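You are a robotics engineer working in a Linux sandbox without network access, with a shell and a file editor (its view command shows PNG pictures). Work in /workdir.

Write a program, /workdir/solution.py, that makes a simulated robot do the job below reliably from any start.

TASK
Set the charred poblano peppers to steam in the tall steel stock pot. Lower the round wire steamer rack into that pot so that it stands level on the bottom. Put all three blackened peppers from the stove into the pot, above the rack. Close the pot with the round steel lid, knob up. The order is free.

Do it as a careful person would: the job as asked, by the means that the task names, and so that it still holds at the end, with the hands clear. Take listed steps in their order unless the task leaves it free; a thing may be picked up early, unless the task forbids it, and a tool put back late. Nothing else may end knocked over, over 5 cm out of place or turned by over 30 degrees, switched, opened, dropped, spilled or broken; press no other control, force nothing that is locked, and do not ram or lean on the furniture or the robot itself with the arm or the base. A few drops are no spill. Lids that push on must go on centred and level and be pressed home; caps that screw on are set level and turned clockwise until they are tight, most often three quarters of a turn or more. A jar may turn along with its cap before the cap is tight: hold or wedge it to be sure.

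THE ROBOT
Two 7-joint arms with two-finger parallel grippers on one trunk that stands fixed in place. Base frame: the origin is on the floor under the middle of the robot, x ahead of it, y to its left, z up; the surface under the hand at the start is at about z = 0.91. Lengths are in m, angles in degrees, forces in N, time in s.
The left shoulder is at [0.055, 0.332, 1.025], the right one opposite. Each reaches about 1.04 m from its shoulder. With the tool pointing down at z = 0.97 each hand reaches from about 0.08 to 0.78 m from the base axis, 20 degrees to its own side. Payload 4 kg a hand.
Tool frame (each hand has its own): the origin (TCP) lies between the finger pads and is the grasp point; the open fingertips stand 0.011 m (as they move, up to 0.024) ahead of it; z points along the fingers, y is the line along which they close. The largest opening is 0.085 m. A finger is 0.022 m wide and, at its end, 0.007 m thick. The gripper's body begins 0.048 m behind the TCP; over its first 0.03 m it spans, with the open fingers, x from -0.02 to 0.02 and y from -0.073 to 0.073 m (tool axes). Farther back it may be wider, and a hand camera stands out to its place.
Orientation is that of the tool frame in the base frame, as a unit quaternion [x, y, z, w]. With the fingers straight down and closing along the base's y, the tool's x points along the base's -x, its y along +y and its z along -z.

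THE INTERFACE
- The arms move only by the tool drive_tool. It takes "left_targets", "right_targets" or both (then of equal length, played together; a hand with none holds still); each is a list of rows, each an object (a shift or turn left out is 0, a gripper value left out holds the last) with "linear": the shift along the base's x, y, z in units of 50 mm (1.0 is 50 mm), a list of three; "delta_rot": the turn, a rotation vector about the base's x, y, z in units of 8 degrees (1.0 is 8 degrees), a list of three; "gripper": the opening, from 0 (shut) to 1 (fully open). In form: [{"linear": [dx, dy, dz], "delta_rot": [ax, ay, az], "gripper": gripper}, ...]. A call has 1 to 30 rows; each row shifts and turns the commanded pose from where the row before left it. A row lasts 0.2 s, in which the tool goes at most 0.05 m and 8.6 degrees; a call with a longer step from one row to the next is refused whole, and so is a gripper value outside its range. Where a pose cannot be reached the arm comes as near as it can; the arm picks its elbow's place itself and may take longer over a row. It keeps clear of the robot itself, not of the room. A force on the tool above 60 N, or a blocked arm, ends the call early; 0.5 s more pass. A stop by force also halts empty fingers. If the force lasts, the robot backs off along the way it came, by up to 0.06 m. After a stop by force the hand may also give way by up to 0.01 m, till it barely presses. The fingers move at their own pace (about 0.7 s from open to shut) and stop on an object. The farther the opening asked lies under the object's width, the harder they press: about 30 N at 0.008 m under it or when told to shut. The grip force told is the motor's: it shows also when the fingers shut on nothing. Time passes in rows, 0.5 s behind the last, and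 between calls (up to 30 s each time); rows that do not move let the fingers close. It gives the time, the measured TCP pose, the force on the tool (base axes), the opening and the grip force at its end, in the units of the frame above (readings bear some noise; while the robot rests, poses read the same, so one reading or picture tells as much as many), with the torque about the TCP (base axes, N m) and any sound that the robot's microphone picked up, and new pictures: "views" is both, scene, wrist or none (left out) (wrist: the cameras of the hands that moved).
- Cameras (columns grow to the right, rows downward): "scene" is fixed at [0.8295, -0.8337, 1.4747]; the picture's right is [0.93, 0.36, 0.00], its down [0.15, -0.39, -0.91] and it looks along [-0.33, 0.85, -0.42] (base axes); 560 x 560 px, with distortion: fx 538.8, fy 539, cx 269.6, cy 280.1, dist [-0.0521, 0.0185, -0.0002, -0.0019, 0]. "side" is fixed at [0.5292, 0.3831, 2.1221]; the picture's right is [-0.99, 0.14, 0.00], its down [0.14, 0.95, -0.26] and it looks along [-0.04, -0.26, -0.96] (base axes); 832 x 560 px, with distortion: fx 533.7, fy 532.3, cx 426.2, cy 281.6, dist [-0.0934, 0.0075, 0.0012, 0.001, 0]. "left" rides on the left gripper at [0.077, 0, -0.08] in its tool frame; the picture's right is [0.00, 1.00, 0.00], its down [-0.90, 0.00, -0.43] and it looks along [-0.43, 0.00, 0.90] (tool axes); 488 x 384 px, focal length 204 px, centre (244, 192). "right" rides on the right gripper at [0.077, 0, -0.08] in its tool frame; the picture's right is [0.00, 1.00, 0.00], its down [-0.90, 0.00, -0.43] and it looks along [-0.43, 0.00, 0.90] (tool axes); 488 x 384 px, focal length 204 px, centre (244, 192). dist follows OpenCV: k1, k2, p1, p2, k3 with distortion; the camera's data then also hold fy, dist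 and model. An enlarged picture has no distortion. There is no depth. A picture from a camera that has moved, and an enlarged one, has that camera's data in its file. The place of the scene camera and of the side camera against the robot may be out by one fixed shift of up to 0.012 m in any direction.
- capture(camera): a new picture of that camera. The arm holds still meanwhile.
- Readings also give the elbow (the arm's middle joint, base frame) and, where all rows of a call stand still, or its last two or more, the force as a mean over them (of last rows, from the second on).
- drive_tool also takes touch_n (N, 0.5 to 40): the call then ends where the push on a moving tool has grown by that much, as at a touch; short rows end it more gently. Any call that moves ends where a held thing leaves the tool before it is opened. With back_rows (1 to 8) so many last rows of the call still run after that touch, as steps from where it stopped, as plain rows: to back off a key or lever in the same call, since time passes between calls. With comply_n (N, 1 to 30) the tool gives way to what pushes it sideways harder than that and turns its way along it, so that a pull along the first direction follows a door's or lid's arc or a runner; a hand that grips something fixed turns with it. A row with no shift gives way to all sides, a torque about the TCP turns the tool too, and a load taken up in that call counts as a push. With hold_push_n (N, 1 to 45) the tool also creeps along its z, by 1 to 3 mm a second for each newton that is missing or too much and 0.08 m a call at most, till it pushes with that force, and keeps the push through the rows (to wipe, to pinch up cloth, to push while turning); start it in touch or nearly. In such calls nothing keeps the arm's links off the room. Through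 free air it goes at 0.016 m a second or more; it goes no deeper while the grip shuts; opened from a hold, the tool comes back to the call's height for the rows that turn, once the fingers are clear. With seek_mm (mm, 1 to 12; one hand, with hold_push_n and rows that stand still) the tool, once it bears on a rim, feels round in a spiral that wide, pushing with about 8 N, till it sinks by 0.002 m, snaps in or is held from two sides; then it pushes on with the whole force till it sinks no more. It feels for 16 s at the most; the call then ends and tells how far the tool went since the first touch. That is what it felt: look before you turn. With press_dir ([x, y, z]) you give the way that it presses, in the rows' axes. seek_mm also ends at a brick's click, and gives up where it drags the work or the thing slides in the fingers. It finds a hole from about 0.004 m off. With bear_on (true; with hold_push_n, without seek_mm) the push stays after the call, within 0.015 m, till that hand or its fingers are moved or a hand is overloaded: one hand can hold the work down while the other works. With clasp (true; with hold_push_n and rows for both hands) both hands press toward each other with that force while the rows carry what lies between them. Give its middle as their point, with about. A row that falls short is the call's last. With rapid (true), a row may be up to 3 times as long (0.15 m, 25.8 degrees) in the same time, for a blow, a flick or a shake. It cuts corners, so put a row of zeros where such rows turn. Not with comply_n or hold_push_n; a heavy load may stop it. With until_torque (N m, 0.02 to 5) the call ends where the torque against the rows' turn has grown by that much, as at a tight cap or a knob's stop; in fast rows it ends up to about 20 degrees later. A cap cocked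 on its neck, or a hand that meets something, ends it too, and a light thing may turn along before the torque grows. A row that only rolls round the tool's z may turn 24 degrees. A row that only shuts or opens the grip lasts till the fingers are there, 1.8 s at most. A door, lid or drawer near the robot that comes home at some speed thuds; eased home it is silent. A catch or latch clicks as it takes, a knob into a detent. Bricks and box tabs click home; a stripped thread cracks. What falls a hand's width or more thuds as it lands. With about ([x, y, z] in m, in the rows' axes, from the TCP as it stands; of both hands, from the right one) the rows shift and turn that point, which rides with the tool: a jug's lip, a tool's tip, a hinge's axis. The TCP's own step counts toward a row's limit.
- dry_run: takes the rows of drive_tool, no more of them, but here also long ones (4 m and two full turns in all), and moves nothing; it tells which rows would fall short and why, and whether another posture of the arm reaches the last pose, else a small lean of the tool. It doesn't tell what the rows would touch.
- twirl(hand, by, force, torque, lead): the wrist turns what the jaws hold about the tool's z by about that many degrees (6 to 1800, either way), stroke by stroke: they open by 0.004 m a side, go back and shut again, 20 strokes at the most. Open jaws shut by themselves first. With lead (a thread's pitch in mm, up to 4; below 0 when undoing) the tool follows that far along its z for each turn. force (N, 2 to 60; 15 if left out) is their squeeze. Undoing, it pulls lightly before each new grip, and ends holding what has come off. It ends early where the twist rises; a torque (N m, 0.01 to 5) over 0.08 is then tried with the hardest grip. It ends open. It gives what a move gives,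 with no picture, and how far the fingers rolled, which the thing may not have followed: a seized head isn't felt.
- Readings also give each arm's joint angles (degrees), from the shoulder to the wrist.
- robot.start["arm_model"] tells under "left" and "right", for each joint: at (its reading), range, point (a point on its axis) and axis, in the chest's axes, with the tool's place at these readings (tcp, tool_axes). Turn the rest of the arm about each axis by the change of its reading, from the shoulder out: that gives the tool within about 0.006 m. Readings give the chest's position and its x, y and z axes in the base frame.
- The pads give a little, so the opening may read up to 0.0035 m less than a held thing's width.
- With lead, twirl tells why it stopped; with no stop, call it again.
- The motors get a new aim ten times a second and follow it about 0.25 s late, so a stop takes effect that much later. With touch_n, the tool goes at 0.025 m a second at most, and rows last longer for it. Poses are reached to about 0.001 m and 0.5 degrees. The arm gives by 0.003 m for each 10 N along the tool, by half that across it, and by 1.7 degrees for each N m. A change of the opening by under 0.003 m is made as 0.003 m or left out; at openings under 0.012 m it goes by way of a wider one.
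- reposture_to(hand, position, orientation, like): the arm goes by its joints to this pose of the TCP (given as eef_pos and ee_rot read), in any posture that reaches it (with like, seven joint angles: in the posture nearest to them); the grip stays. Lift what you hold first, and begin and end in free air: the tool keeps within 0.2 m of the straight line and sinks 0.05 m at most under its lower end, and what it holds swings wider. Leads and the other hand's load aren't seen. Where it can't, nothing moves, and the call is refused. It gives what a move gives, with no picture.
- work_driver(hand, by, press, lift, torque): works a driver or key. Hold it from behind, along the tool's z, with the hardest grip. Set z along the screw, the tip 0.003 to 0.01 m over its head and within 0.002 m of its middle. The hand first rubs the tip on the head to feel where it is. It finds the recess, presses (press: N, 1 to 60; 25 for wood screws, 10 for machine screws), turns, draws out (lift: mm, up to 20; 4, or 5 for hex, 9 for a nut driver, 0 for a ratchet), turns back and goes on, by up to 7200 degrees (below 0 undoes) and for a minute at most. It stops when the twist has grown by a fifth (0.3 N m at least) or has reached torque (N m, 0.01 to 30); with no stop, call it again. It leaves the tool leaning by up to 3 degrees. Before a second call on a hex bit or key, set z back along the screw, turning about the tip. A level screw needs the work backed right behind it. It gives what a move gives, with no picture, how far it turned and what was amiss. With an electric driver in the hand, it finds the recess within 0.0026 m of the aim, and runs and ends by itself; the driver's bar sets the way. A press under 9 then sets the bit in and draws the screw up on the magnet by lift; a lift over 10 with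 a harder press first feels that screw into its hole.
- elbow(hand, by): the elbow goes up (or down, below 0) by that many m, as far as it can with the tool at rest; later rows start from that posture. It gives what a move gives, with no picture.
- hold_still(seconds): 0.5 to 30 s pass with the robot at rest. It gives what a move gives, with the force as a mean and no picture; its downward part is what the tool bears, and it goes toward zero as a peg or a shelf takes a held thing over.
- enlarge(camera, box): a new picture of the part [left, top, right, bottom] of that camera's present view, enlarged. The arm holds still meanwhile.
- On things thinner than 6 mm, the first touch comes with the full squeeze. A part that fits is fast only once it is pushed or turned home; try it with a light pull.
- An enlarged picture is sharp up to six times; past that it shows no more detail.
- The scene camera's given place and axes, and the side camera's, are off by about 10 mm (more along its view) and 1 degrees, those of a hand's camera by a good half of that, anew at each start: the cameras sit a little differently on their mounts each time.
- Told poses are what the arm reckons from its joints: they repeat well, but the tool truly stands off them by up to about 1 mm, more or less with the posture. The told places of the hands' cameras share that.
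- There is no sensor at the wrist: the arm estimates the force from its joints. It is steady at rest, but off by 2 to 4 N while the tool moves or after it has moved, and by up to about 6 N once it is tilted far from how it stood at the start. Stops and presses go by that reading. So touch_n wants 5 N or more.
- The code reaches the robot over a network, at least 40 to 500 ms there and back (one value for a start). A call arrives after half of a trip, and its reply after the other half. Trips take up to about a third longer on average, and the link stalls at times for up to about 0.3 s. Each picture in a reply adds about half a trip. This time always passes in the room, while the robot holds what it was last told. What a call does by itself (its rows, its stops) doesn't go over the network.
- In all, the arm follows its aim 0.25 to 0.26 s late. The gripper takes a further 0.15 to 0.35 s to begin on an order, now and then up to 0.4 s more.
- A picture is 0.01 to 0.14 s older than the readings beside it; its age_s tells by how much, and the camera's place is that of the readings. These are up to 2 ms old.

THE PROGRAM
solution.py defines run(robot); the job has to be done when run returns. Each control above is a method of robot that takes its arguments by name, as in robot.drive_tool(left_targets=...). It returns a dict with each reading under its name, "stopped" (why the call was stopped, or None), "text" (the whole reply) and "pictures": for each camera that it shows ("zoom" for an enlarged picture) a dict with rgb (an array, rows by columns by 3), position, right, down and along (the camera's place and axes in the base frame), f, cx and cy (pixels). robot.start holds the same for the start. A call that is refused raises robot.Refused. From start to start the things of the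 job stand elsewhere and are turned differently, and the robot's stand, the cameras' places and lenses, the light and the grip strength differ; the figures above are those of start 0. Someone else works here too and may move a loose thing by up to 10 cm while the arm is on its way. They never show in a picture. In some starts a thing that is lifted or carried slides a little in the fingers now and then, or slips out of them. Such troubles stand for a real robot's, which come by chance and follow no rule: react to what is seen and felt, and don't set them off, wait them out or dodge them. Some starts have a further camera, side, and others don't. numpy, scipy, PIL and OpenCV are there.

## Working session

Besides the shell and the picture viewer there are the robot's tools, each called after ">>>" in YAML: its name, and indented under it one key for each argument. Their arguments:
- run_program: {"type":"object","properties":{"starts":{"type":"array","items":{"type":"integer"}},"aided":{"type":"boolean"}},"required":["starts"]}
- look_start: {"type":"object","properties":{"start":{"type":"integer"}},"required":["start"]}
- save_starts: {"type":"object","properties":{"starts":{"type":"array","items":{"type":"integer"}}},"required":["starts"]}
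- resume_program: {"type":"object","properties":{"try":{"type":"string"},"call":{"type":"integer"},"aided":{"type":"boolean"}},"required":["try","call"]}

Start 0 reads:
clock: 0.0
left_eef_pos: [0.374, 0.3359, 1.1297]
left_ee_rot: [-0.001, 1.0, 0.0, 0.001]
left_force: [0.0, 0.0, 0.0]
left_ft_torque: [0.0, 0.0, 0.0]
left_gripper_width: 0.085
left_grasp_force: 0.0
left_joint angles: [-69.3, 27.0, -103.2, 89.8, 26.4, 96.1, 147.5]
left_elbow: [0.113, 0.5082, 1.4023]
right_eef_pos: [0.3736, -0.3351, 1.1293]
right_ee_rot: [0.0, 1.0, 0.0, 0.0]
right_force: [0.0, 0.0, 0.0]
right_ft_torque: [0.0, 0.0, 0.0]
right_gripper_width: 0.085
right_grasp_force: 0.0
right_joint angles: [80.7, -7.4, 74.2, 92.9, 7.1, 89.1, 173.2]
right_elbow: [0.0619, -0.3789, 1.4429]
chest position: [0.0, -0.0, 1.0247]
chest axes: [[1.0, 0.0, 0.0], [0.0, 1.0, 0.0], [0.0, 0.0, 1.0]]
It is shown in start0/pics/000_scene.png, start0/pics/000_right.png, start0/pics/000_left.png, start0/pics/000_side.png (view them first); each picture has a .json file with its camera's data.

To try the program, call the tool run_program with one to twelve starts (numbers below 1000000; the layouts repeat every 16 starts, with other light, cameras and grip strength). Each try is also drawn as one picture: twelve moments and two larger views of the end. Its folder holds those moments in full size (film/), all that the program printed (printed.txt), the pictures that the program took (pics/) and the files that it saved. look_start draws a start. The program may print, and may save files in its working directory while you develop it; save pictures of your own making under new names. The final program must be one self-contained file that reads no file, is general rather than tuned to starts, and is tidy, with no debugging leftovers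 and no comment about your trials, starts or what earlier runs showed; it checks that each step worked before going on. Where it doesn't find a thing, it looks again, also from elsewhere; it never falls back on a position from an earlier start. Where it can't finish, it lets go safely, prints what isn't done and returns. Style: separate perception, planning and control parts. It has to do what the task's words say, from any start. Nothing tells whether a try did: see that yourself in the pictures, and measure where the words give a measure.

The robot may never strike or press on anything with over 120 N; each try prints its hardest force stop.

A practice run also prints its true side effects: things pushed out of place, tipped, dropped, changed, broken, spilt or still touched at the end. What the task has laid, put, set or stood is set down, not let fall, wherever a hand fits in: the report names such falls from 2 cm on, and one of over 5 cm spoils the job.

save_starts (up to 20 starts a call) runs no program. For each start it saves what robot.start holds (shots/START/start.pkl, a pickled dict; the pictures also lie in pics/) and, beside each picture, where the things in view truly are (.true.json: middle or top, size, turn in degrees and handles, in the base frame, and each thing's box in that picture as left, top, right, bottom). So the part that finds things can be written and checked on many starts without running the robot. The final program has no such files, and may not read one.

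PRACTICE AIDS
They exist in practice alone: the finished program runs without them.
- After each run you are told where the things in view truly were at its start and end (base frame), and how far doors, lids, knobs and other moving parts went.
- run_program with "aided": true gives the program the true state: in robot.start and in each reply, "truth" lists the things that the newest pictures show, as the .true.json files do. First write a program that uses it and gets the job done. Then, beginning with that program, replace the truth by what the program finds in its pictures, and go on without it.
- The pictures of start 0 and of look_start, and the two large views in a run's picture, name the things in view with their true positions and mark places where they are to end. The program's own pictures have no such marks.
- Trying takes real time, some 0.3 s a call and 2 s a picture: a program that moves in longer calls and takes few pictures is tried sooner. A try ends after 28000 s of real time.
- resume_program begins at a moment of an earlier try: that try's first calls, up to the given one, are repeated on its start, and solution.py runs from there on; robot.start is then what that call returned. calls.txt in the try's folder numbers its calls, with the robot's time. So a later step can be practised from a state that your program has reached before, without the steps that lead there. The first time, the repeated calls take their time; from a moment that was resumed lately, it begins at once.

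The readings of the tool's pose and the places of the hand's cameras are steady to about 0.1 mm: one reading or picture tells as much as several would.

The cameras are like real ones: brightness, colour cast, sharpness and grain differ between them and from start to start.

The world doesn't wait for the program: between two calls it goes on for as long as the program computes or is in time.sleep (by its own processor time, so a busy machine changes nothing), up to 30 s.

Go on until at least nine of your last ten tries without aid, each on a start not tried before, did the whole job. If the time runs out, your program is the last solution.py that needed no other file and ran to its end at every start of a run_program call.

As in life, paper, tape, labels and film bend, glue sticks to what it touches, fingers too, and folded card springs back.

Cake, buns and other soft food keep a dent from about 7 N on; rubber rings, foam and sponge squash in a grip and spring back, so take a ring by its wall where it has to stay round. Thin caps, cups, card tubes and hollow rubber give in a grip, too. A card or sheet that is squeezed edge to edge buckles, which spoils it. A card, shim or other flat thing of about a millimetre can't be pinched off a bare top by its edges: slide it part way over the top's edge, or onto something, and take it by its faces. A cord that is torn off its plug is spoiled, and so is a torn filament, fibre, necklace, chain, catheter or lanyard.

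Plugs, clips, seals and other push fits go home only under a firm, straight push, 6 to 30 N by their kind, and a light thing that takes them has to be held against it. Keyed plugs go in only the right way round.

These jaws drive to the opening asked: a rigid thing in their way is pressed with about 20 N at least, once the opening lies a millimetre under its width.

```bash
cd /workdir; ls -laR . | head -60; nproc; free -g; python3 -c "import cv2, scipy, numpy; print(cv2.__version__, scipy.__version__, numpy.__version__)"; pip list 2>/dev/null
```

```text
.:
total 16
drwxr-xr-x  4 agent agent 4096 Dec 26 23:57 .
drwxr-xr-x 22 root  root  4096 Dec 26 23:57 ..
drwxr-xr-x  2 agent agent 4096 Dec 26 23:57 pics
drwxr-xr-x  3 agent agent 4096 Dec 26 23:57 start0

./pics:
total 8
drwxr-xr-x 2 agent agent 4096 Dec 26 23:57 .
drwxr-xr-x 4 agent agent 4096 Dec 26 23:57 ..

./start0:
total 12
drwxr-xr-x 3 agent agent 4096 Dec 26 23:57 .
drwxr-xr-x 4 agent agent 4096 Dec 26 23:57 ..
drwxr-xr-x 2 agent agent 4096 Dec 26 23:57 pics

./start0/pics:
total 1740
drwxr-xr-x 2 agent agent   4096 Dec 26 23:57 .
drwxr-xr-x 3 agent agent   4096 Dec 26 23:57 ..
-rw-r--r-- 1 agent agent    192 Jan  1  1970 000_left.json
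-rw-r--r-- 1 agent agent 248113 Jan  1  1970 000_left.png
-rw-r--r-- 1 agent agent    196 Jan  1  1970 000_right.json
-rw-r--r-- 1 agent agent 365307 Jan  1  1970 000_right.png
-rw-r--r-- 1 agent agent    278 Jan  1  1970 000_scene.json
-rw-r--r-- 1 agent agent 512095 Jan  1  1970 000_scene.png
-rw-r--r-- 1 agent agent    274 Jan  1  1970 000_side.json
-rw-r--r-- 1 agent agent 621121 Jan  1  1970 000_side.png
2
               total        used        free      shared  buff/cache   available
Mem:               3           0           3           0           0           3
Swap:              0           0           0
4.12.0 1.16.1 2.3.5
```

View /workdir/start0/pics/000_scene.png

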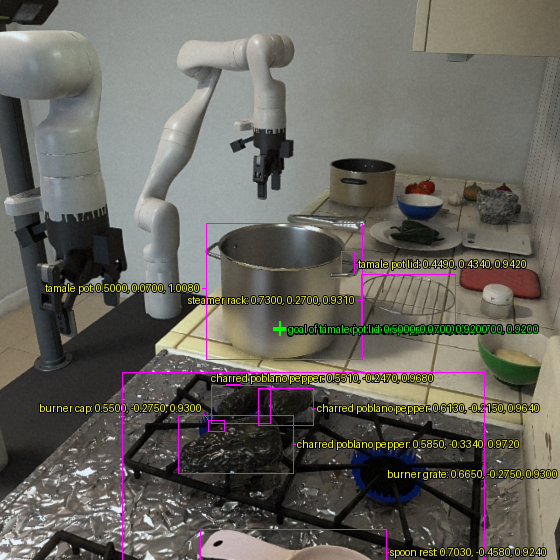

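View /workdir/start0/pics/000_side.png

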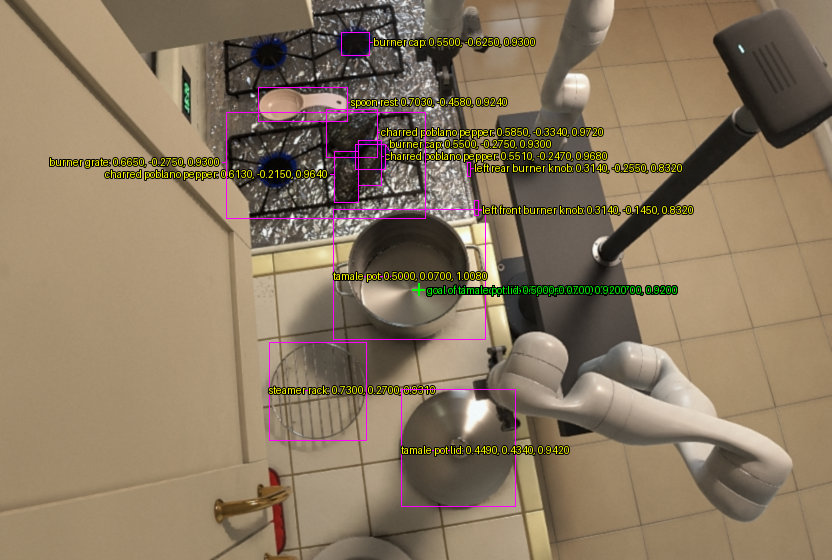

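View /workdir/start0/pics/000_left.png

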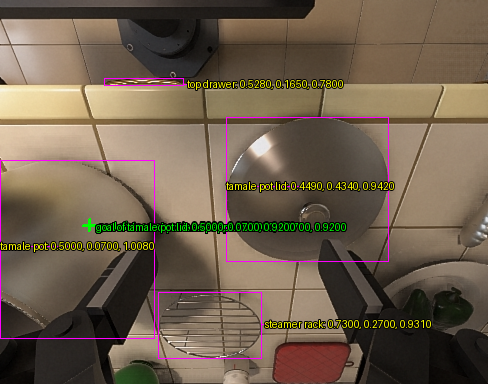

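View /workdir/start0/pics/000_right.png

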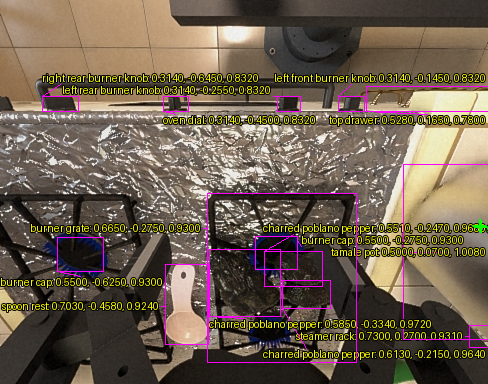

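>>> save_starts:
  starts: [0,1,2,3,4,5,6,7,8,9,10,11,12,13,14,15]

```text
shots/0: start.pkl, pics/000_scene.true.json, pics/000_right.true.json, pics/000_left.true.json, pics/000_side.true.json
shots/1: start.pkl, pics/000_scene.true.json, pics/000_right.true.json, pics/000_left.true.json, pics/000_side.true.json
shots/2: start.pkl, pics/000_scene.true.json, pics/000_right.true.json, pics/000_left.true.json, pics/000_side.true.json
shots/3: start.pkl, pics/000_scene.true.json, pics/000_right.true.json, pics/000_left.true.json, pics/000_side.true.json
shots/4: start.pkl, pics/000_scene.true.json, pics/000_right.true.json, pics/000_left.true.json, pics/000_side.true.json
shots/5: start.pkl, pics/000_scene.true.json, pics/000_right.true.json, pics/000_left.true.json, pics/000_side.true.json
shots/6: start.pkl, pics/000_scene.true.json, pics/000_right.true.json, pics/000_left.true.json, pics/000_side.true.json
shots/7: start.pkl, pics/000_scene.true.json, pics/000_right.true.json, pics/000_left.true.json, pics/000_side.true.json
shots/8: start.pkl, pics/000_scene.true.json, pics/000_right.true.json, pics/000_left.true.json, pics/000_side.true.json
shots/9: start.pkl, pics/000_scene.true.json, pics/000_right.true.json, pics/000_left.true.json, pics/000_side.true.json
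shots/10: start.pkl, pics/000_scene.true.json, pics/000_right.true.json, pics/000_left.true.json, pics/000_side.true.json
shots/11: start.pkl, pics/000_scene.true.json, pics/000_right.true.json, pics/000_left.true.json, pics/000_side.true.json
shots/12: start.pkl, pics/000_scene.true.json, pics/000_right.true.json, pics/000_left.true.json, pics/000_side.true.json
shots/13: start.pkl, pics/000_scene.true.json, pics/000_right.true.json, pics/000_left.true.json, pics/000_side.true.json
shots/14: start.pkl, pics/000_scene.true.json, pics/000_right.true.json, pics/000_left.true.json, pics/000_side.true.json
shots/15: start.pkl, pics/000_scene.true.json, pics/000_right.true.json, pics/000_left.true.json, pics/000_side.true.json
```

```bash
cd /workdir; cat shots/0/pics/000_side.true.json; echo; cat shots/0/pics/000_scene.true.json; python3 - <<'E'
import pickle, numpy as np
s=pickle.load(open('shots/0/start.pkl','rb'))
for k,v in s.items():
    if k=='pictures':
        for c,p in v.items(): print(c,{a:(b.shape if hasattr(b,'shape') and b.ndim>1 else b) for a,b in p.items()})
    else: print(k,repr(v))
E
```

```text
{"time_s": 0.0, "things": [{"name": "steamer rack", "centre": [0.73, 0.27, 0.931], "size": [0.208, 0.208, 0.038], "yaw": -90.0, "tilt": 0, "foot_top_z": [0.912, 0.95], "box": [269, 342, 366, 440]}, {"name": "tamale pot", "top": [0.5, 0.07, 0.917], "size": [0.17, 0.17], "yaw": 0.0}, {"name": "charred poblano pepper", "centre": [0.551, -0.247, 0.968], "size": [0.118, 0.045, 0.037], "yaw": 70.0, "tilt": 3, "foot_top_z": [0.948, 0.988], "box": [358, 140, 381, 185]}, {"name": "tamale pot", "centre": [0.5, 0.07, 1.008], "size": [0.308, 0.243, 0.191], "yaw": 0.0, "tilt": 0, "foot_top_z": [0.912, 1.103], "handles": [[0.65, 0.07, 1.073], [0.35, 0.07, 1.073]], "box": [333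, 209, 485, 339]}, {"name": "charred poblano pepper", "centre": [0.613, -0.215, 0.964], "size": [0.12, 0.053, 0.038], "yaw": 73.0, "tilt": 13, "foot_top_z": [0.932, 0.996], "box": [334, 151, 358, 202]}, {"name": "charred poblano pepper", "centre": [0.585, -0.334, 0.972], "size": [0.159, 0.09, 0.043], "yaw": -144.0, "tilt": 0, "foot_top_z": [0.95, 0.993], "box": [326, 109, 377, 157]}, {"name": "tamale pot lid", "centre": [0.449, 0.434, 0.942], "size": [0.245, 0.245, 0.06], "yaw": 178.0, "tilt": 0, "foot_top_z": [0.912, 0.972], "handles": [[0.449, 0.434, 0.966]], "box": [401, 389, 515, 506]}, {"name": "burner cap", "centre": [0.55, -0.275, 0.93], "size": [0.075, 0.075, 0.007], "yaw": -90.0, "tilt": 0, "foot_top_z": [0.926, 0.934], "box": [355, 144, 385, 169]}, {"name": "left rear burner knob", "centre": [0.314, -0.255, 0.832], "handles": [[0.304, -0.255, 0.832]], "moves": "turns", "axis": [-1.0, 0.0, 0.0], "pivot": [0.327, -0.255, 0.832], "now": 128.0, "shut_open": [0.0, 170.0], "box": [467, 162, 470, 176]}, {"name": "oven dial", "centre": [0.314, -0.45, 0.832], "handles": [[0.304, -0.45, 0.832]], "moves": "turns", "axis": [-1.0, 0.0, 0.0], "pivot": [0.327, -0.45, 0.832], "now": 0.0, "shut_open": [0.0, 270.0]}, {"name": "burner grate", "centre": [0.665, -0.275, 0.93], "size": [0.231, 0.471, 0.04], "yaw": -90.0, "tilt": 0, "foot_top_z": [0.91, 0.95], "box": [226, 112, 425, 218]}, {"name": "left front burner knob", "centre": [0.314, -0.145, 0.832], "handles": [[0.304, -0.145, 0.832]], "moves": "turns", "axis": [-1.0, 0.0, 0.0], "pivot": [0.327, -0.145, 0.832], "now": 128.0, "shut_open": [0.0, 170.0], "box": [474, 200, 478, 215]}, {"name": "burner cap", "centre": [0.55, -0.625, 0.93], "size": [0.075, 0.075, 0.007], "yaw": -90.0, "tilt": 0, "foot_top_z": [0.926, 0.934], "box":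 [341, 32, 369, 55]}, {"name": "top drawer", "centre": [0.528, 0.165, 0.78], "handles": [[0.28, 0.165, 0.797]], "moves": "slides", "axis": [-1.0, 0.0, 0.0], "now": 0.0, "shut_open": [0.0, 0.475]}, {"name": "spoon rest", "centre": [0.703, -0.458, 0.924], "size": [0.224, 0.094, 0.029], "yaw": -1.0, "tilt": 0, "foot_top_z": [0.91, 0.939], "box": [258, 87, 347, 121]}, {"name": "right rear burner knob", "centre": [0.314, -0.645, 0.832], "handles": [[0.304, -0.645, 0.832]], "moves": "turns", "axis": [-1.0, 0.0, 0.0], "pivot": [0.327, -0.645, 0.832], "now": 128.0, "shut_open": [0.0, 170.0]}]}
{"time_s": 0.0, "things": [{"name": "steamer rack", "centre": [0.73, 0.27, 0.931], "size": [0.208, 0.208, 0.038], "yaw": -90.0, "tilt": 0, "foot_top_z": [0.912, 0.95], "box": [361, 274, 455, 325]}, {"name": "tamale pot", "top": [0.5, 0.07, 0.917], "size": [0.17, 0.17], "yaw": 0.0}, {"name": "charred poblano pepper", "centre": [0.551, -0.247, 0.968], "size": [0.118, 0.045, 0.037], "yaw": 70.0, "tilt": 3, "foot_top_z": [0.948, 0.988], "box": [211, 385, 270, 423]}, {"name": "tamale pot", "centre": [0.5, 0.07, 1.008], "size": [0.308, 0.243, 0.191], "yaw": 0.0, "tilt": 0, "foot_top_z": [0.912, 1.103], "handles": [[0.65, 0.07, 1.073], [0.35, 0.07, 1.073]], "box": [206, 223, 362, 359]}, {"name": "charred poblano pepper", "centre": [0.613, -0.215, 0.964], "size": [0.12, 0.053, 0.038], "yaw": 73.0, "tilt": 13, "foot_top_z": [0.932, 0.996], "box": [258, 388, 313, 425]}, {"name": "charred poblano pepper", "centre": [0.585, -0.334, 0.972], "size": [0.159, 0.09, 0.043], "yaw": -144.0, "tilt": 0, "foot_top_z": [0.95, 0.993], "box": [178, 415, 293, 473]}, {"name": "tamale pot lid", "centre": [0.449, 0.434, 0.942], "size": [0.245, 0.245, 0.06], "yaw": 178.0, "tilt": 0, "foot_top_z": [0.912, 0.972], "handles":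 [[0.449, 0.434, 0.966]], "box": [341, 251, 354, 273]}, {"name": "burner cap", "centre": [0.55, -0.275, 0.93], "size": [0.075, 0.075, 0.007], "yaw": -90.0, "tilt": 0, "foot_top_z": [0.926, 0.934], "box": [208, 420, 224, 431]}, {"name": "left rear burner knob", "centre": [0.314, -0.255, 0.832], "handles": [[0.304, -0.255, 0.832]], "moves": "turns", "axis": [-1.0, 0.0, 0.0], "pivot": [0.327, -0.255, 0.832], "now": 128.0, "shut_open": [0.0, 170.0]}, {"name": "oven dial", "centre": [0.314, -0.45, 0.832], "handles": [[0.304, -0.45, 0.832]], "moves": "turns", "axis": [-1.0, 0.0, 0.0], "pivot": [0.327, -0.45, 0.832], "now": 0.0, "shut_open": [0.0, 270.0]}, {"name": "burner grate", "centre": [0.665, -0.275, 0.93], "size": [0.231, 0.471, 0.04], "yaw": -90.0, "tilt": 0, "foot_top_z": [0.91, 0.95], "box": [122, 372, 484, 576]}, {"name": "left front burner knob", "centre": [0.314, -0.145, 0.832], "handles": [[0.304, -0.145, 0.832]], "moves": "turns", "axis": [-1.0, 0.0, 0.0], "pivot": [0.327, -0.145, 0.832], "now": 128.0, "shut_open": [0.0, 170.0]}, {"name": "burner cap", "centre": [0.55, -0.625, 0.93], "size": [0.075, 0.075, 0.007], "yaw": -90.0, "tilt": 0, "foot_top_z": [0.926, 0.934]}, {"name": "top drawer", "centre": [0.528, 0.165, 0.78], "handles": [[0.28, 0.165, 0.797]], "moves": "slides", "axis": [-1.0, 0.0, 0.0], "now": 0.0, "shut_open": [0.0, 0.475]}, {"name": "spoon rest", "centre": [0.703, -0.458, 0.924], "size": [0.224, 0.094, 0.029], "yaw": -1.0, "tilt": 0, "foot_top_z": [0.91, 0.939], "box": [200, 529, 386, 576]}, {"name": "right rear burner knob", "centre": [0.314, -0.645, 0.832], "handles": [[0.304, -0.645, 0.832]], "moves": "turns", "axis": [-1.0, 0.0, 0.0], "pivot": [0.327, -0.645, 0.832], "now": 128.0, "shut_open": [0.0, 170.0]}]}stopped None
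text 'clock: 0.0\nleft_eef_pos: [0.374, 0.3359, 1.1297]\nleft_ee_rot: [-0.001, 1.0, 0.0, 0.001]\nleft_force: [0.0, 0.0, 0.0]\nleft_ft_torque: [0.0, 0.0, 0.0]\nleft_gripper_width: 0.085\nleft_grasp_force: 0.0\nleft_joint angles: [-69.3, 27.0, -103.2, 89.8, 26.4, 96.1, 147.5]\nleft_elbow: [0.113, 0.5082, 1.4023]\nright_eef_pos: [0.3736, -0.3351, 1.1293]\nright_ee_rot: [0.0, 1.0, 0.0, 0.0]\nright_force: [0.0, 0.0, 0.0]\nright_ft_torque: [0.0, 0.0, 0.0]\nright_gripper_width: 0.085\nright_grasp_force: 0.0\nright_joint angles: [80.7, -7.4, 74.2, 92.9, 7.1, 89.1, 173.2]\nright_elbow: [0.0619, -0.3789, 1.4429]\nchest position: [0.0, -0.0, 1.0247]\nchest axes: [[1.0, 0.0, 0.0], [0.0, 1.0, 0.0], [0.0, 0.0, 1.0]]'
clock 0.0
left_eef_pos [0.374, 0.3359, 1.1297]
left_ee_rot [-0.001, 1.0, 0.0, 0.001]
left_force [0.0, 0.0, 0.0]
left_ft_torque [0.0, 0.0, 0.0]
left_gripper_width 0.085
left_grasp_force 0.0
left_joint angles [-69.3, 27.0, -103.2, 89.8, 26.4, 96.1, 147.5]
left_elbow [0.113, 0.5082, 1.4023]
right_eef_pos [0.3736, -0.3351, 1.1293]
right_ee_rot [0.0, 1.0, 0.0, 0.0]
right_force [0.0, 0.0, 0.0]
right_ft_torque [0.0, 0.0, 0.0]
right_gripper_width 0.085
right_grasp_force 0.0
right_joint angles [80.7, -7.4, 74.2, 92.9, 7.1, 89.1, 173.2]
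right_elbow [0.0619, -0.3789, 1.4429]
chest position [0.0, -0.0, 1.0247]
chest axes [[1.0, 0.0, 0.0], [0.0, 1.0, 0.0], [0.0, 0.0, 1.0]]
scene {'position': array([ 0.8295, -0.8337,  1.4747]), 'right': array([0.9334, 0.3588, 0.    ]), 'down': array([ 0.1501, -0.3905, -0.9083]), 'along': array([-0.3259,  0.8478, -0.4183]), 'f': 538.8, 'cx': 269.6, 'cy': 280.1, 'fy': 539.0, 'dist': array([-0.0521,  0.0185, -0.0002, -0.0019,  0.    ]), 'model': 'radial', 'age_s': 0.018, 'rgb': (560, 560, 3)}
right {'position': array([ 0.2968, -0.3355,  1.2088]), 'right': array([-1.e-03,  1.e+00, -5.e-04]), 'down': array([0.9023, 0.001 , 0.4313]), 'along': array([ 4.313e-01, -1.000e-04, -9.023e-01]), 'f': 203.9, 'cx': 244.0, 'cy': 192.0, 'age_s': 0.032, 'rgb': (384, 488, 3)}
left {'position': array([0.2974, 0.336 , 1.2098]), 'right': array([-0.0022,  1.    , -0.001 ]), 'down': array([0.9017, 0.0024, 0.4323]), 'along': array([ 0.4323, -0.    , -0.9017]), 'f': 203.9, 'cx': 244.0, 'cy': 192.0, 'age_s': 0.042, 'rgb': (384, 488, 3)}
side {'position': array([0.5292, 0.3831, 2.1221]), 'right': array([-0.9898,  0.1427,  0.    ]), 'down': array([ 0.1377,  0.9549, -0.263 ]), 'along': array([-0.0375, -0.2603, -0.9648]), 'f': 533.7, 'cx': 426.2, 'cy': 281.6, 'fy': 532.3, 'dist': array([-0.0934,  0.0075,  0.0012,  0.001 ,  0.    ]), 'model': 'radial', 'age_s': 0.026, 'rgb': (560, 832, 3)}
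arm_model {'left': {'at': [-69.34, 27.01, -103.22, 89.77, 26.43, 96.08, 147.54], 'range': [[-175.0, 175.0], [-126.0, 126.0], [-175.0, 175.0], [2.0, 145.0], [-175.0, 175.0], [-117.0, 117.0], [-175.0, 175.0]], 'point': [[0.06, 0.33, -0.1284], [0.055, 0.3319, 0.0], [0.0827, 0.4235, 0.1874], [0.1131, 0.5083, 0.3777], [0.2848, 0.3927, 0.4029], [0.3737, 0.3361, 0.4143], [0.3738, 0.3359, 0.2468]], 'axis': [[0.0, 0.0, -1.0], [-0.9357, 0.3528, 0.0], [0.1602, 0.4249, 0.8909], [0.5199, 0.7309, -0.4421], [0.8397, -0.5323, 0.1074], [0.5354, 0.8446, 0.0005], [0.0015, -0.0003, -1.0]], 'slides': [False, False, False, False, False, False, False], 'tcp': [0.374, 0.3359, 0.1048], 'tool_axes': [[-1.0, -0.0015, -0.0015], [-0.0015, 1.0, -0.0003], [0.0015, -0.0003, -1.0]]}, 'right': {'at': [80.74, -7.38, 74.19, 92.94, 7.1, 89.07, 173.23], 'range': [[-175.0, 175.0], [-126.0, 126.0], [-175.0, 175.0], [2.0, 145.0], [-175.0, 175.0], [-117.0, 117.0], [-175.0, 175.0]], 'point': [[0.06, -0.33, -0.1284], [0.0653, -0.3309, 0.0], [0.0672, -0.3586, 0.2086], [0.0622, -0.379, 0.4181], [0.2684, -0.3481, 0.4155], [0.3735, -0.3354, 0.4138], [0.3736, -0.3352, 0.2464]], 'axis': [[0.0, 0.0, 1.0], [-0.987, 0.161, 0.0], [0.0207, 0.1268, -0.9917], [-0.1153, 0.9856, 0.1236], [-0.9929, -0.1181, 0.0159], [-0.1181, 0.993, 0.0], [-0.0003, 0.0, 1.0]], 'slides': [False, False, False, False, False, False, False], 'tcp': [0.3736, -0.3352, 0.1043], 'tool_axes': [[-1.0, -0.0003, -0.0003], [-0.0003, 1.0, 0.0], [0.0003, 0.0, -1.0]]}}
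```

```bash
cd /workdir; python3 - <<'E'
import pickle, numpy as np, json, glob
from PIL import Image
np.set_printoptions(precision=3, suppress=True, linewidth=200)
for i in range(16):
    s=pickle.load(open(f'shots/{i}/start.pkl','rb'))
    th={}
    for f in glob.glob(f'shots/{i}/pics/*.true.json'):
        for t in json.load(open(f))['things']:
            if 'centre' in t: th[(t['name'],tuple(t['centre']))]=t
    print('START',i,list(s['pictures']),s['left_eef_pos'],s['right_eef_pos'],s['chest position'],s['pictures']['scene']['position'],s['pictures']['scene']['along'], s['pictures'].get('side',{}).get('position'))
    for k in sorted(th):
        t=th[k]
        if any(w in k[0] for w in('pot','rack','pepper','grate')): print('   ',t['name'],t['centre'],t['size'],t['yaw'],t['tilt'],t['foot_top_z'])
for c in ['scene','left','right']:
    ims=[Image.open(f'shots/{i}/pics/000_{c}.png') for i in range(16)]
    w,h=ims[0].size
    M=Image.new('RGB',(w*4,h*4))
    for i,im in enumerate(ims): M.paste(im,((i%4)*w,(i//4)*h))
    M.save(f'/tmp/m_{c}.png')
E
```

```text
START 0 ['scene', 'right', 'left', 'side'] [0.374, 0.3359, 1.1297] [0.3736, -0.3351, 1.1293] [0.0, -0.0, 1.0247] [ 0.83  -0.834  1.475] [-0.326  0.848 -0.418] [0.529 0.383 2.122]
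    burner grate [0.665, -0.275, 0.93] [0.231, 0.471, 0.04] -90.0 0 [0.91, 0.95]
    charred poblano pepper [0.551, -0.247, 0.968] [0.118, 0.045, 0.037] 70.0 3 [0.948, 0.988]
    charred poblano pepper [0.585, -0.334, 0.972] [0.159, 0.09, 0.043] -144.0 0 [0.95, 0.993]
    charred poblano pepper [0.613, -0.215, 0.964] [0.12, 0.053, 0.038] 73.0 13 [0.932, 0.996]
    steamer rack [0.73, 0.27, 0.931] [0.208, 0.208, 0.038] -90.0 0 [0.912, 0.95]
    tamale pot [0.5, 0.07, 1.008] [0.308, 0.243, 0.191] 0.0 0 [0.912, 1.103]
    tamale pot lid [0.449, 0.434, 0.942] [0.245, 0.245, 0.06] 178.0 0 [0.912, 0.972]
START 1 ['scene', 'right', 'left', 'side'] [0.3734, 0.3352, 1.1294] [0.373, -0.3348, 1.129] [-0.0, -0.0001, 1.0248] [0.843 1.006 1.433] [-0.35  -0.882 -0.315] [ 0.49  -0.22   2.168]
    burner grate [0.715, -0.325, 0.93] [0.231, 0.471, 0.04] -90.0 0 [0.91, 0.95]
    charred poblano pepper [0.601, -0.297, 0.968] [0.118, 0.045, 0.037] 70.0 3 [0.948, 0.988]
    charred poblano pepper [0.635, -0.384, 0.972] [0.159, 0.09, 0.043] -144.0 0 [0.95, 0.993]
    charred poblano pepper [0.663, -0.265, 0.964] [0.12, 0.053, 0.038] 73.0 13 [0.932, 0.996]
    steamer rack [0.809, 0.208, 0.931] [0.208, 0.208, 0.038] 88.0 0 [0.912, 0.95]
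    tamale pot [0.498, 0.065, 1.008] [0.308, 0.243, 0.191] 76.0 0 [0.912, 1.103]
    tamale pot lid [0.451, 0.419, 0.942] [0.245, 0.245, 0.06] -95.0 0 [0.912, 0.972]
START 2 ['scene', 'right', 'left', 'side'] [0.3737, 0.3355, 1.1295] [0.3734, -0.3353, 1.1291] [0.0, 0.0001, 1.0249] [ 0.784 -1.228  1.671] [-0.196  0.878 -0.438] [0.47  0.371 2.112]
    burner grate [0.665, -0.325, 0.93] [0.231, 0.471, 0.04] -90.0 0 [0.91, 0.95]
    charred poblano pepper [0.551, -0.297, 0.968] [0.118, 0.045, 0.037] 70.0 3 [0.948, 0.988]
    charred poblano pepper [0.585, -0.384, 0.972] [0.159, 0.09, 0.043] -144.0 0 [0.95, 0.993]
    charred poblano pepper [0.613, -0.265, 0.964] [0.12, 0.053, 0.038] 73.0 13 [0.932, 0.996]
    steamer rack [0.73, 0.22, 0.931] [0.208, 0.208, 0.038] -90.0 0 [0.912, 0.95]
    tamale pot [0.5, 0.02, 1.008] [0.308, 0.243, 0.191] 0.0 0 [0.912, 1.103]
    tamale pot lid [0.44, 0.323, 0.942] [0.245, 0.245, 0.06] -154.0 0 [0.912, 0.972]
START 3 ['scene', 'right', 'left', 'side'] [0.3737, 0.3352, 1.1299] [0.3743, -0.3355, 1.1296] [0.0003, 0.0, 1.0247] [ 0.247 -0.954  1.361] [ 0.393  0.887 -0.244] [0.328 0.239 2.094]
    burner grate [0.715, -0.375, 0.93] [0.231, 0.471, 0.04] -90.0 0 [0.91, 0.95]
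    charred poblano pepper [0.601, -0.347, 0.968] [0.118, 0.045, 0.037] 70.0 3 [0.948, 0.988]
    charred poblano pepper [0.635, -0.434, 0.972] [0.159, 0.09, 0.043] -144.0 0 [0.95, 0.993]
    charred poblano pepper [0.663, -0.315, 0.964] [0.12, 0.053, 0.038] 73.0 13 [0.932, 0.996]
    steamer rack [0.78, 0.17, 0.931] [0.208, 0.208, 0.038] -90.0 0 [0.912, 0.95]
    tamale pot [0.55, -0.03, 1.008] [0.308, 0.243, 0.191] 0.0 0 [0.912, 1.103]
    tamale pot lid [0.507, 0.282, 0.942] [0.245, 0.245, 0.06] 161.0 0 [0.912, 0.972]
START 4 ['scene', 'right', 'left', 'side'] [0.374, 0.3359, 1.1294] [0.3732, -0.3365, 1.1291] [-0.0, 0.0, 1.0247] [0.898 0.949 1.413] [-0.453 -0.835 -0.313] [ 0.51  -0.302  2.135]
    burner grate [0.715, -0.325, 0.93] [0.231, 0.471, 0.04] -90.0 0 [0.91, 0.95]
    charred poblano pepper [0.601, -0.297, 0.968] [0.118, 0.045, 0.037] 70.0 3 [0.948, 0.988]
    charred poblano pepper [0.635, -0.384, 0.972] [0.159, 0.09, 0.043] -144.0 0 [0.95, 0.993]
    charred poblano pepper [0.663, -0.265, 0.964] [0.12, 0.053, 0.038] 73.0 13 [0.932, 0.996]
    steamer rack [0.716, 0.31, 0.931] [0.208, 0.208, 0.038] -108.0 0 [0.912, 0.95]
    tamale pot [0.55, 0.02, 1.008] [0.308, 0.243, 0.191] 0.0 0 [0.912, 1.103]
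    tamale pot lid [0.436, 0.372, 0.942] [0.245, 0.245, 0.06] -85.0 0 [0.912, 0.972]
START 5 ['scene', 'right', 'left', 'side'] [0.3738, 0.3354, 1.1293] [0.3735, -0.3345, 1.1295] [-0.0, -0.0, 1.0248] [ 0.985 -0.789  1.45 ] [-0.438  0.803 -0.403] [0.444 0.183 2.135]
    burner grate [0.765, -0.275, 0.93] [0.231, 0.471, 0.04] -90.0 0 [0.91, 0.95]
    charred poblano pepper [0.651, -0.247, 0.968] [0.118, 0.045, 0.037] 70.0 3 [0.948, 0.988]
    charred poblano pepper [0.685, -0.334, 0.972] [0.159, 0.09, 0.043] -144.0 0 [0.95, 0.993]
    charred poblano pepper [0.713, -0.215, 0.964] [0.12, 0.053, 0.038] 73.0 13 [0.932, 0.996]
    steamer rack [0.83, 0.27, 0.931] [0.208, 0.208, 0.038] -90.0 0 [0.912, 0.95]
    tamale pot [0.514, 0.054, 1.008] [0.308, 0.243, 0.191] -14.0 0 [0.912, 1.103]
    tamale pot lid [0.547, 0.422, 0.942] [0.245, 0.245, 0.06] 176.0 0 [0.912, 0.972]
START 6 ['scene', 'right', 'left', 'side'] [0.3737, 0.3359, 1.1287] [0.3732, -0.3356, 1.1289] [0.0001, 0.0, 1.0247] [ 0.632 -0.97   1.553] [-0.08   0.868 -0.49 ] [ 0.425 -0.202  2.155]
    burner grate [0.715, -0.375, 0.93] [0.231, 0.471, 0.04] -90.0 0 [0.91, 0.95]
    charred poblano pepper [0.601, -0.347, 0.968] [0.118, 0.045, 0.037] 70.0 3 [0.948, 0.988]
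    charred poblano pepper [0.635, -0.434, 0.972] [0.159, 0.09, 0.043] -144.0 0 [0.95, 0.993]
    charred poblano pepper [0.663, -0.315, 0.964] [0.12, 0.053, 0.038] 73.0 13 [0.932, 0.996]
    steamer rack [0.747, 0.311, 0.931] [0.208, 0.208, 0.038] 169.0 0 [0.912, 0.95]
    tamale pot [0.586, -0.034, 1.008] [0.308, 0.243, 0.191] -153.0 0 [0.912, 1.103]
    tamale pot lid [0.439, 0.296, 0.942] [0.245, 0.245, 0.06] 5.0 0 [0.912, 0.972]
START 7 ['scene', 'right', 'left', 'side'] [0.3737, 0.3356, 1.1293] [0.3733, -0.3348, 1.1293] [0.0001, 0.0, 1.0248] [0.836 0.941 1.351] [-0.405 -0.885 -0.231] [ 0.233 -0.184  2.099]
    burner grate [0.665, -0.325, 0.93] [0.231, 0.471, 0.04] -90.0 0 [0.91, 0.95]
    charred poblano pepper [0.551, -0.297, 0.968] [0.118, 0.045, 0.037] 70.0 3 [0.948, 0.988]
    charred poblano pepper [0.585, -0.384, 0.972] [0.159, 0.09, 0.043] -144.0 0 [0.95, 0.993]
    charred poblano pepper [0.613, -0.265, 0.964] [0.12, 0.053, 0.038] 73.0 13 [0.932, 0.996]
    steamer rack [0.73, 0.22, 0.931] [0.208, 0.208, 0.038] -90.0 0 [0.912, 0.95]
    tamale pot [0.5, 0.02, 1.008] [0.308, 0.243, 0.191] 0.0 0 [0.912, 1.103]
    tamale pot lid [0.438, 0.35, 0.942] [0.245, 0.245, 0.06] -84.0 0 [0.912, 0.972]
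START 8 ['scene', 'right', 'left', 'side'] [0.374, 0.3355, 1.1296] [0.3738, -0.3348, 1.1291] [-0.0001, -0.0, 1.0247] [ 0.912 -0.864  1.548] [-0.329  0.801 -0.499] [0.518 0.194 2.159]
    burner grate [0.765, -0.325, 0.93] [0.231, 0.471, 0.04] -90.0 0 [0.91, 0.95]
    charred poblano pepper [0.651, -0.297, 0.968] [0.118, 0.045, 0.037] 70.0 3 [0.948, 0.988]
    charred poblano pepper [0.685, -0.384, 0.972] [0.159, 0.09, 0.043] -144.0 0 [0.95, 0.993]
    charred poblano pepper [0.713, -0.265, 0.964] [0.12, 0.053, 0.038] 73.0 13 [0.932, 0.996]
    steamer rack [0.831, 0.185, 0.931] [0.208, 0.208, 0.038] 179.0 0 [0.912, 0.95]
    tamale pot [0.551, -0.03, 1.009] [0.308, 0.243, 0.191] -179.0 0 [0.912, 1.105]
    tamale pot lid [0.543, 0.345, 0.942] [0.245, 0.245, 0.06] -154.0 0 [0.912, 0.972]
START 9 ['scene', 'right', 'left', 'side'] [0.3734, 0.3354, 1.1293] [0.3737, -0.3352, 1.1294] [-0.0, 0.0001, 1.0249] [ 0.445 -1.369  1.417] [ 0.095  0.972 -0.216] [0.517 0.308 2.139]
    burner grate [0.715, -0.375, 0.93] [0.231, 0.471, 0.04] -90.0 0 [0.91, 0.95]
    charred poblano pepper [0.601, -0.347, 0.968] [0.118, 0.045, 0.037] 70.0 3 [0.948, 0.988]
    charred poblano pepper [0.635, -0.434, 0.972] [0.159, 0.09, 0.043] -144.0 0 [0.95, 0.993]
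    charred poblano pepper [0.663, -0.315, 0.964] [0.12, 0.053, 0.038] 73.0 13 [0.932, 0.996]
    steamer rack [0.78, 0.17, 0.931] [0.208, 0.208, 0.038] -90.0 0 [0.912, 0.95]
    tamale pot [0.55, -0.03, 1.008] [0.308, 0.243, 0.191] 0.0 0 [0.912, 1.103]
    tamale pot lid [0.472, 0.3, 0.942] [0.245, 0.245, 0.06] -62.0 0 [0.912, 0.972]
START 10 ['scene', 'right', 'left', 'side'] [0.3735, 0.3359, 1.1296] [0.3736, -0.3357, 1.1292] [0.0001, -0.0002, 1.0248] [0.876 0.938 1.376] [-0.403 -0.877 -0.264] [ 0.552 -0.253  2.168]
    burner grate [0.715, -0.375, 0.93] [0.231, 0.471, 0.04] -90.0 0 [0.91, 0.95]
    charred poblano pepper [0.601, -0.347, 0.968] [0.118, 0.045, 0.037] 70.0 3 [0.948, 0.988]
    charred poblano pepper [0.635, -0.434, 0.972] [0.159, 0.09, 0.043] -144.0 0 [0.95, 0.993]
    charred poblano pepper [0.663, -0.315, 0.964] [0.12, 0.053, 0.038] 73.0 13 [0.932, 0.996]
    steamer rack [0.767, 0.232, 0.931] [0.208, 0.208, 0.038] 86.0 0 [0.912, 0.95]
    tamale pot [0.55, -0.03, 1.008] [0.308, 0.243, 0.191] 0.0 0 [0.912, 1.103]
    tamale pot lid [0.462, 0.343, 0.942] [0.245, 0.245, 0.06] -5.0 0 [0.912, 0.972]
START 11 ['scene', 'right', 'left', 'side'] [0.3737, 0.3352, 1.1293] [0.3736, -0.3354, 1.1297] [-0.0, -0.0, 1.0248] [0.847 0.991 1.488] [-0.33  -0.864 -0.379] [0.542 0.148 2.176]
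    burner grate [0.765, -0.275, 0.93] [0.231, 0.471, 0.04] -90.0 0 [0.91, 0.95]
    charred poblano pepper [0.651, -0.247, 0.968] [0.118, 0.045, 0.037] 70.0 3 [0.948, 0.988]
    charred poblano pepper [0.685, -0.334, 0.972] [0.159, 0.09, 0.043] -144.0 0 [0.95, 0.993]
    charred poblano pepper [0.713, -0.215, 0.964] [0.12, 0.053, 0.038] 73.0 13 [0.932, 0.996]
    steamer rack [0.83, 0.27, 0.931] [0.208, 0.208, 0.038] -90.0 0 [0.912, 0.95]
    tamale pot [0.494, 0.052, 1.008] [0.308, 0.243, 0.191] 87.0 0 [0.912, 1.103]
    tamale pot lid [0.499, 0.411, 0.942] [0.245, 0.245, 0.06] -15.0 0 [0.912, 0.972]
START 12 ['scene', 'right', 'left', 'side'] [0.3738, 0.3355, 1.1295] [0.3736, -0.3344, 1.1296] [-0.0002, -0.0, 1.0246] [0.241 1.27  1.365] [ 0.303 -0.932 -0.197] [ 0.295 -0.141  2.105]
    burner grate [0.715, -0.325, 0.93] [0.231, 0.471, 0.04] -90.0 0 [0.91, 0.95]
    charred poblano pepper [0.601, -0.297, 0.968] [0.118, 0.045, 0.037] 70.0 3 [0.948, 0.988]
    charred poblano pepper [0.635, -0.384, 0.972] [0.159, 0.09, 0.043] -144.0 0 [0.95, 0.993]
    charred poblano pepper [0.663, -0.265, 0.964] [0.12, 0.053, 0.038] 73.0 13 [0.932, 0.996]
    steamer rack [0.759, 0.347, 0.931] [0.208, 0.208, 0.038] -87.0 0 [0.912, 0.95]
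    tamale pot [0.728, 0.011, 1.008] [0.308, 0.243, 0.191] -13.0 0 [0.912, 1.103]
    tamale pot lid [0.45, 0.317, 0.942] [0.245, 0.245, 0.06] 1.0 0 [0.912, 0.972]
START 13 ['scene', 'right', 'left', 'side'] [0.3739, 0.3356, 1.1293] [0.373, -0.3364, 1.1289] [-0.0, 0.0, 1.0247] [ 0.368 -1.312  1.449] [ 0.116  0.963 -0.242] [ 0.431 -0.106  2.164]
    burner grate [0.665, -0.325, 0.93] [0.231, 0.471, 0.04] -90.0 0 [0.91, 0.95]
    charred poblano pepper [0.551, -0.297, 0.968] [0.118, 0.045, 0.037] 70.0 3 [0.948, 0.988]
    charred poblano pepper [0.585, -0.384, 0.972] [0.159, 0.09, 0.043] -144.0 0 [0.95, 0.993]
    charred poblano pepper [0.613, -0.265, 0.964] [0.12, 0.053, 0.038] 73.0 13 [0.932, 0.996]
    steamer rack [0.712, 0.274, 0.931] [0.208, 0.208, 0.038] 174.0 0 [0.912, 0.95]
    tamale pot [0.5, 0.02, 1.008] [0.308, 0.243, 0.191] 0.0 0 [0.912, 1.103]
    tamale pot lid [0.403, 0.324, 0.942] [0.245, 0.245, 0.06] -98.0 0 [0.912, 0.972]
START 14 ['scene', 'right', 'left', 'side'] [0.3737, 0.3354, 1.1293] [0.3735, -0.3354, 1.1293] [-0.0, 0.0001, 1.0246] [1.012 1.327 1.507] [-0.342 -0.892 -0.295] [0.67  0.259 2.164]
    burner grate [0.765, -0.275, 0.93] [0.231, 0.471, 0.04] -90.0 0 [0.91, 0.95]
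    charred poblano pepper [0.651, -0.247, 0.968] [0.118, 0.045, 0.037] 70.0 3 [0.948, 0.988]
    charred poblano pepper [0.685, -0.334, 0.972] [0.159, 0.09, 0.043] -144.0 0 [0.95, 0.993]
    charred poblano pepper [0.713, -0.215, 0.964] [0.12, 0.053, 0.038] 73.0 13 [0.932, 0.996]
    steamer rack [0.828, 0.136, 0.931] [0.208, 0.208, 0.038] 102.0 0 [0.912, 0.95]
    tamale pot [0.528, 0.029, 1.008] [0.308, 0.243, 0.191] 176.0 0 [0.912, 1.105]
    tamale pot lid [0.506, 0.427, 0.942] [0.245, 0.245, 0.06] -174.0 0 [0.912, 0.972]
START 15 ['scene', 'right', 'left', 'side'] [0.3736, 0.3353, 1.1294] [0.3734, -0.3345, 1.1287] [-0.0, 0.0, 1.0249] [0.875 0.895 1.431] [-0.459 -0.826 -0.328] [ 0.464 -0.419  2.119]
    burner grate [0.665, -0.375, 0.93] [0.231, 0.471, 0.04] -90.0 0 [0.91, 0.95]
    charred poblano pepper [0.551, -0.347, 0.968] [0.118, 0.045, 0.037] 70.0 3 [0.948, 0.988]
    charred poblano pepper [0.585, -0.434, 0.972] [0.159, 0.09, 0.043] -144.0 0 [0.95, 0.993]
    charred poblano pepper [0.613, -0.315, 0.964] [0.12, 0.053, 0.038] 73.0 13 [0.932, 0.996]
    steamer rack [0.73, 0.17, 0.931] [0.208, 0.208, 0.038] -90.0 0 [0.912, 0.95]
    tamale pot [0.5, -0.03, 1.008] [0.308, 0.243, 0.191] 0.0 0 [0.912, 1.103]
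    tamale pot lid [0.412, 0.285, 0.942] [0.245, 0.245, 0.06] 130.0 0 [0.912, 0.972]
```

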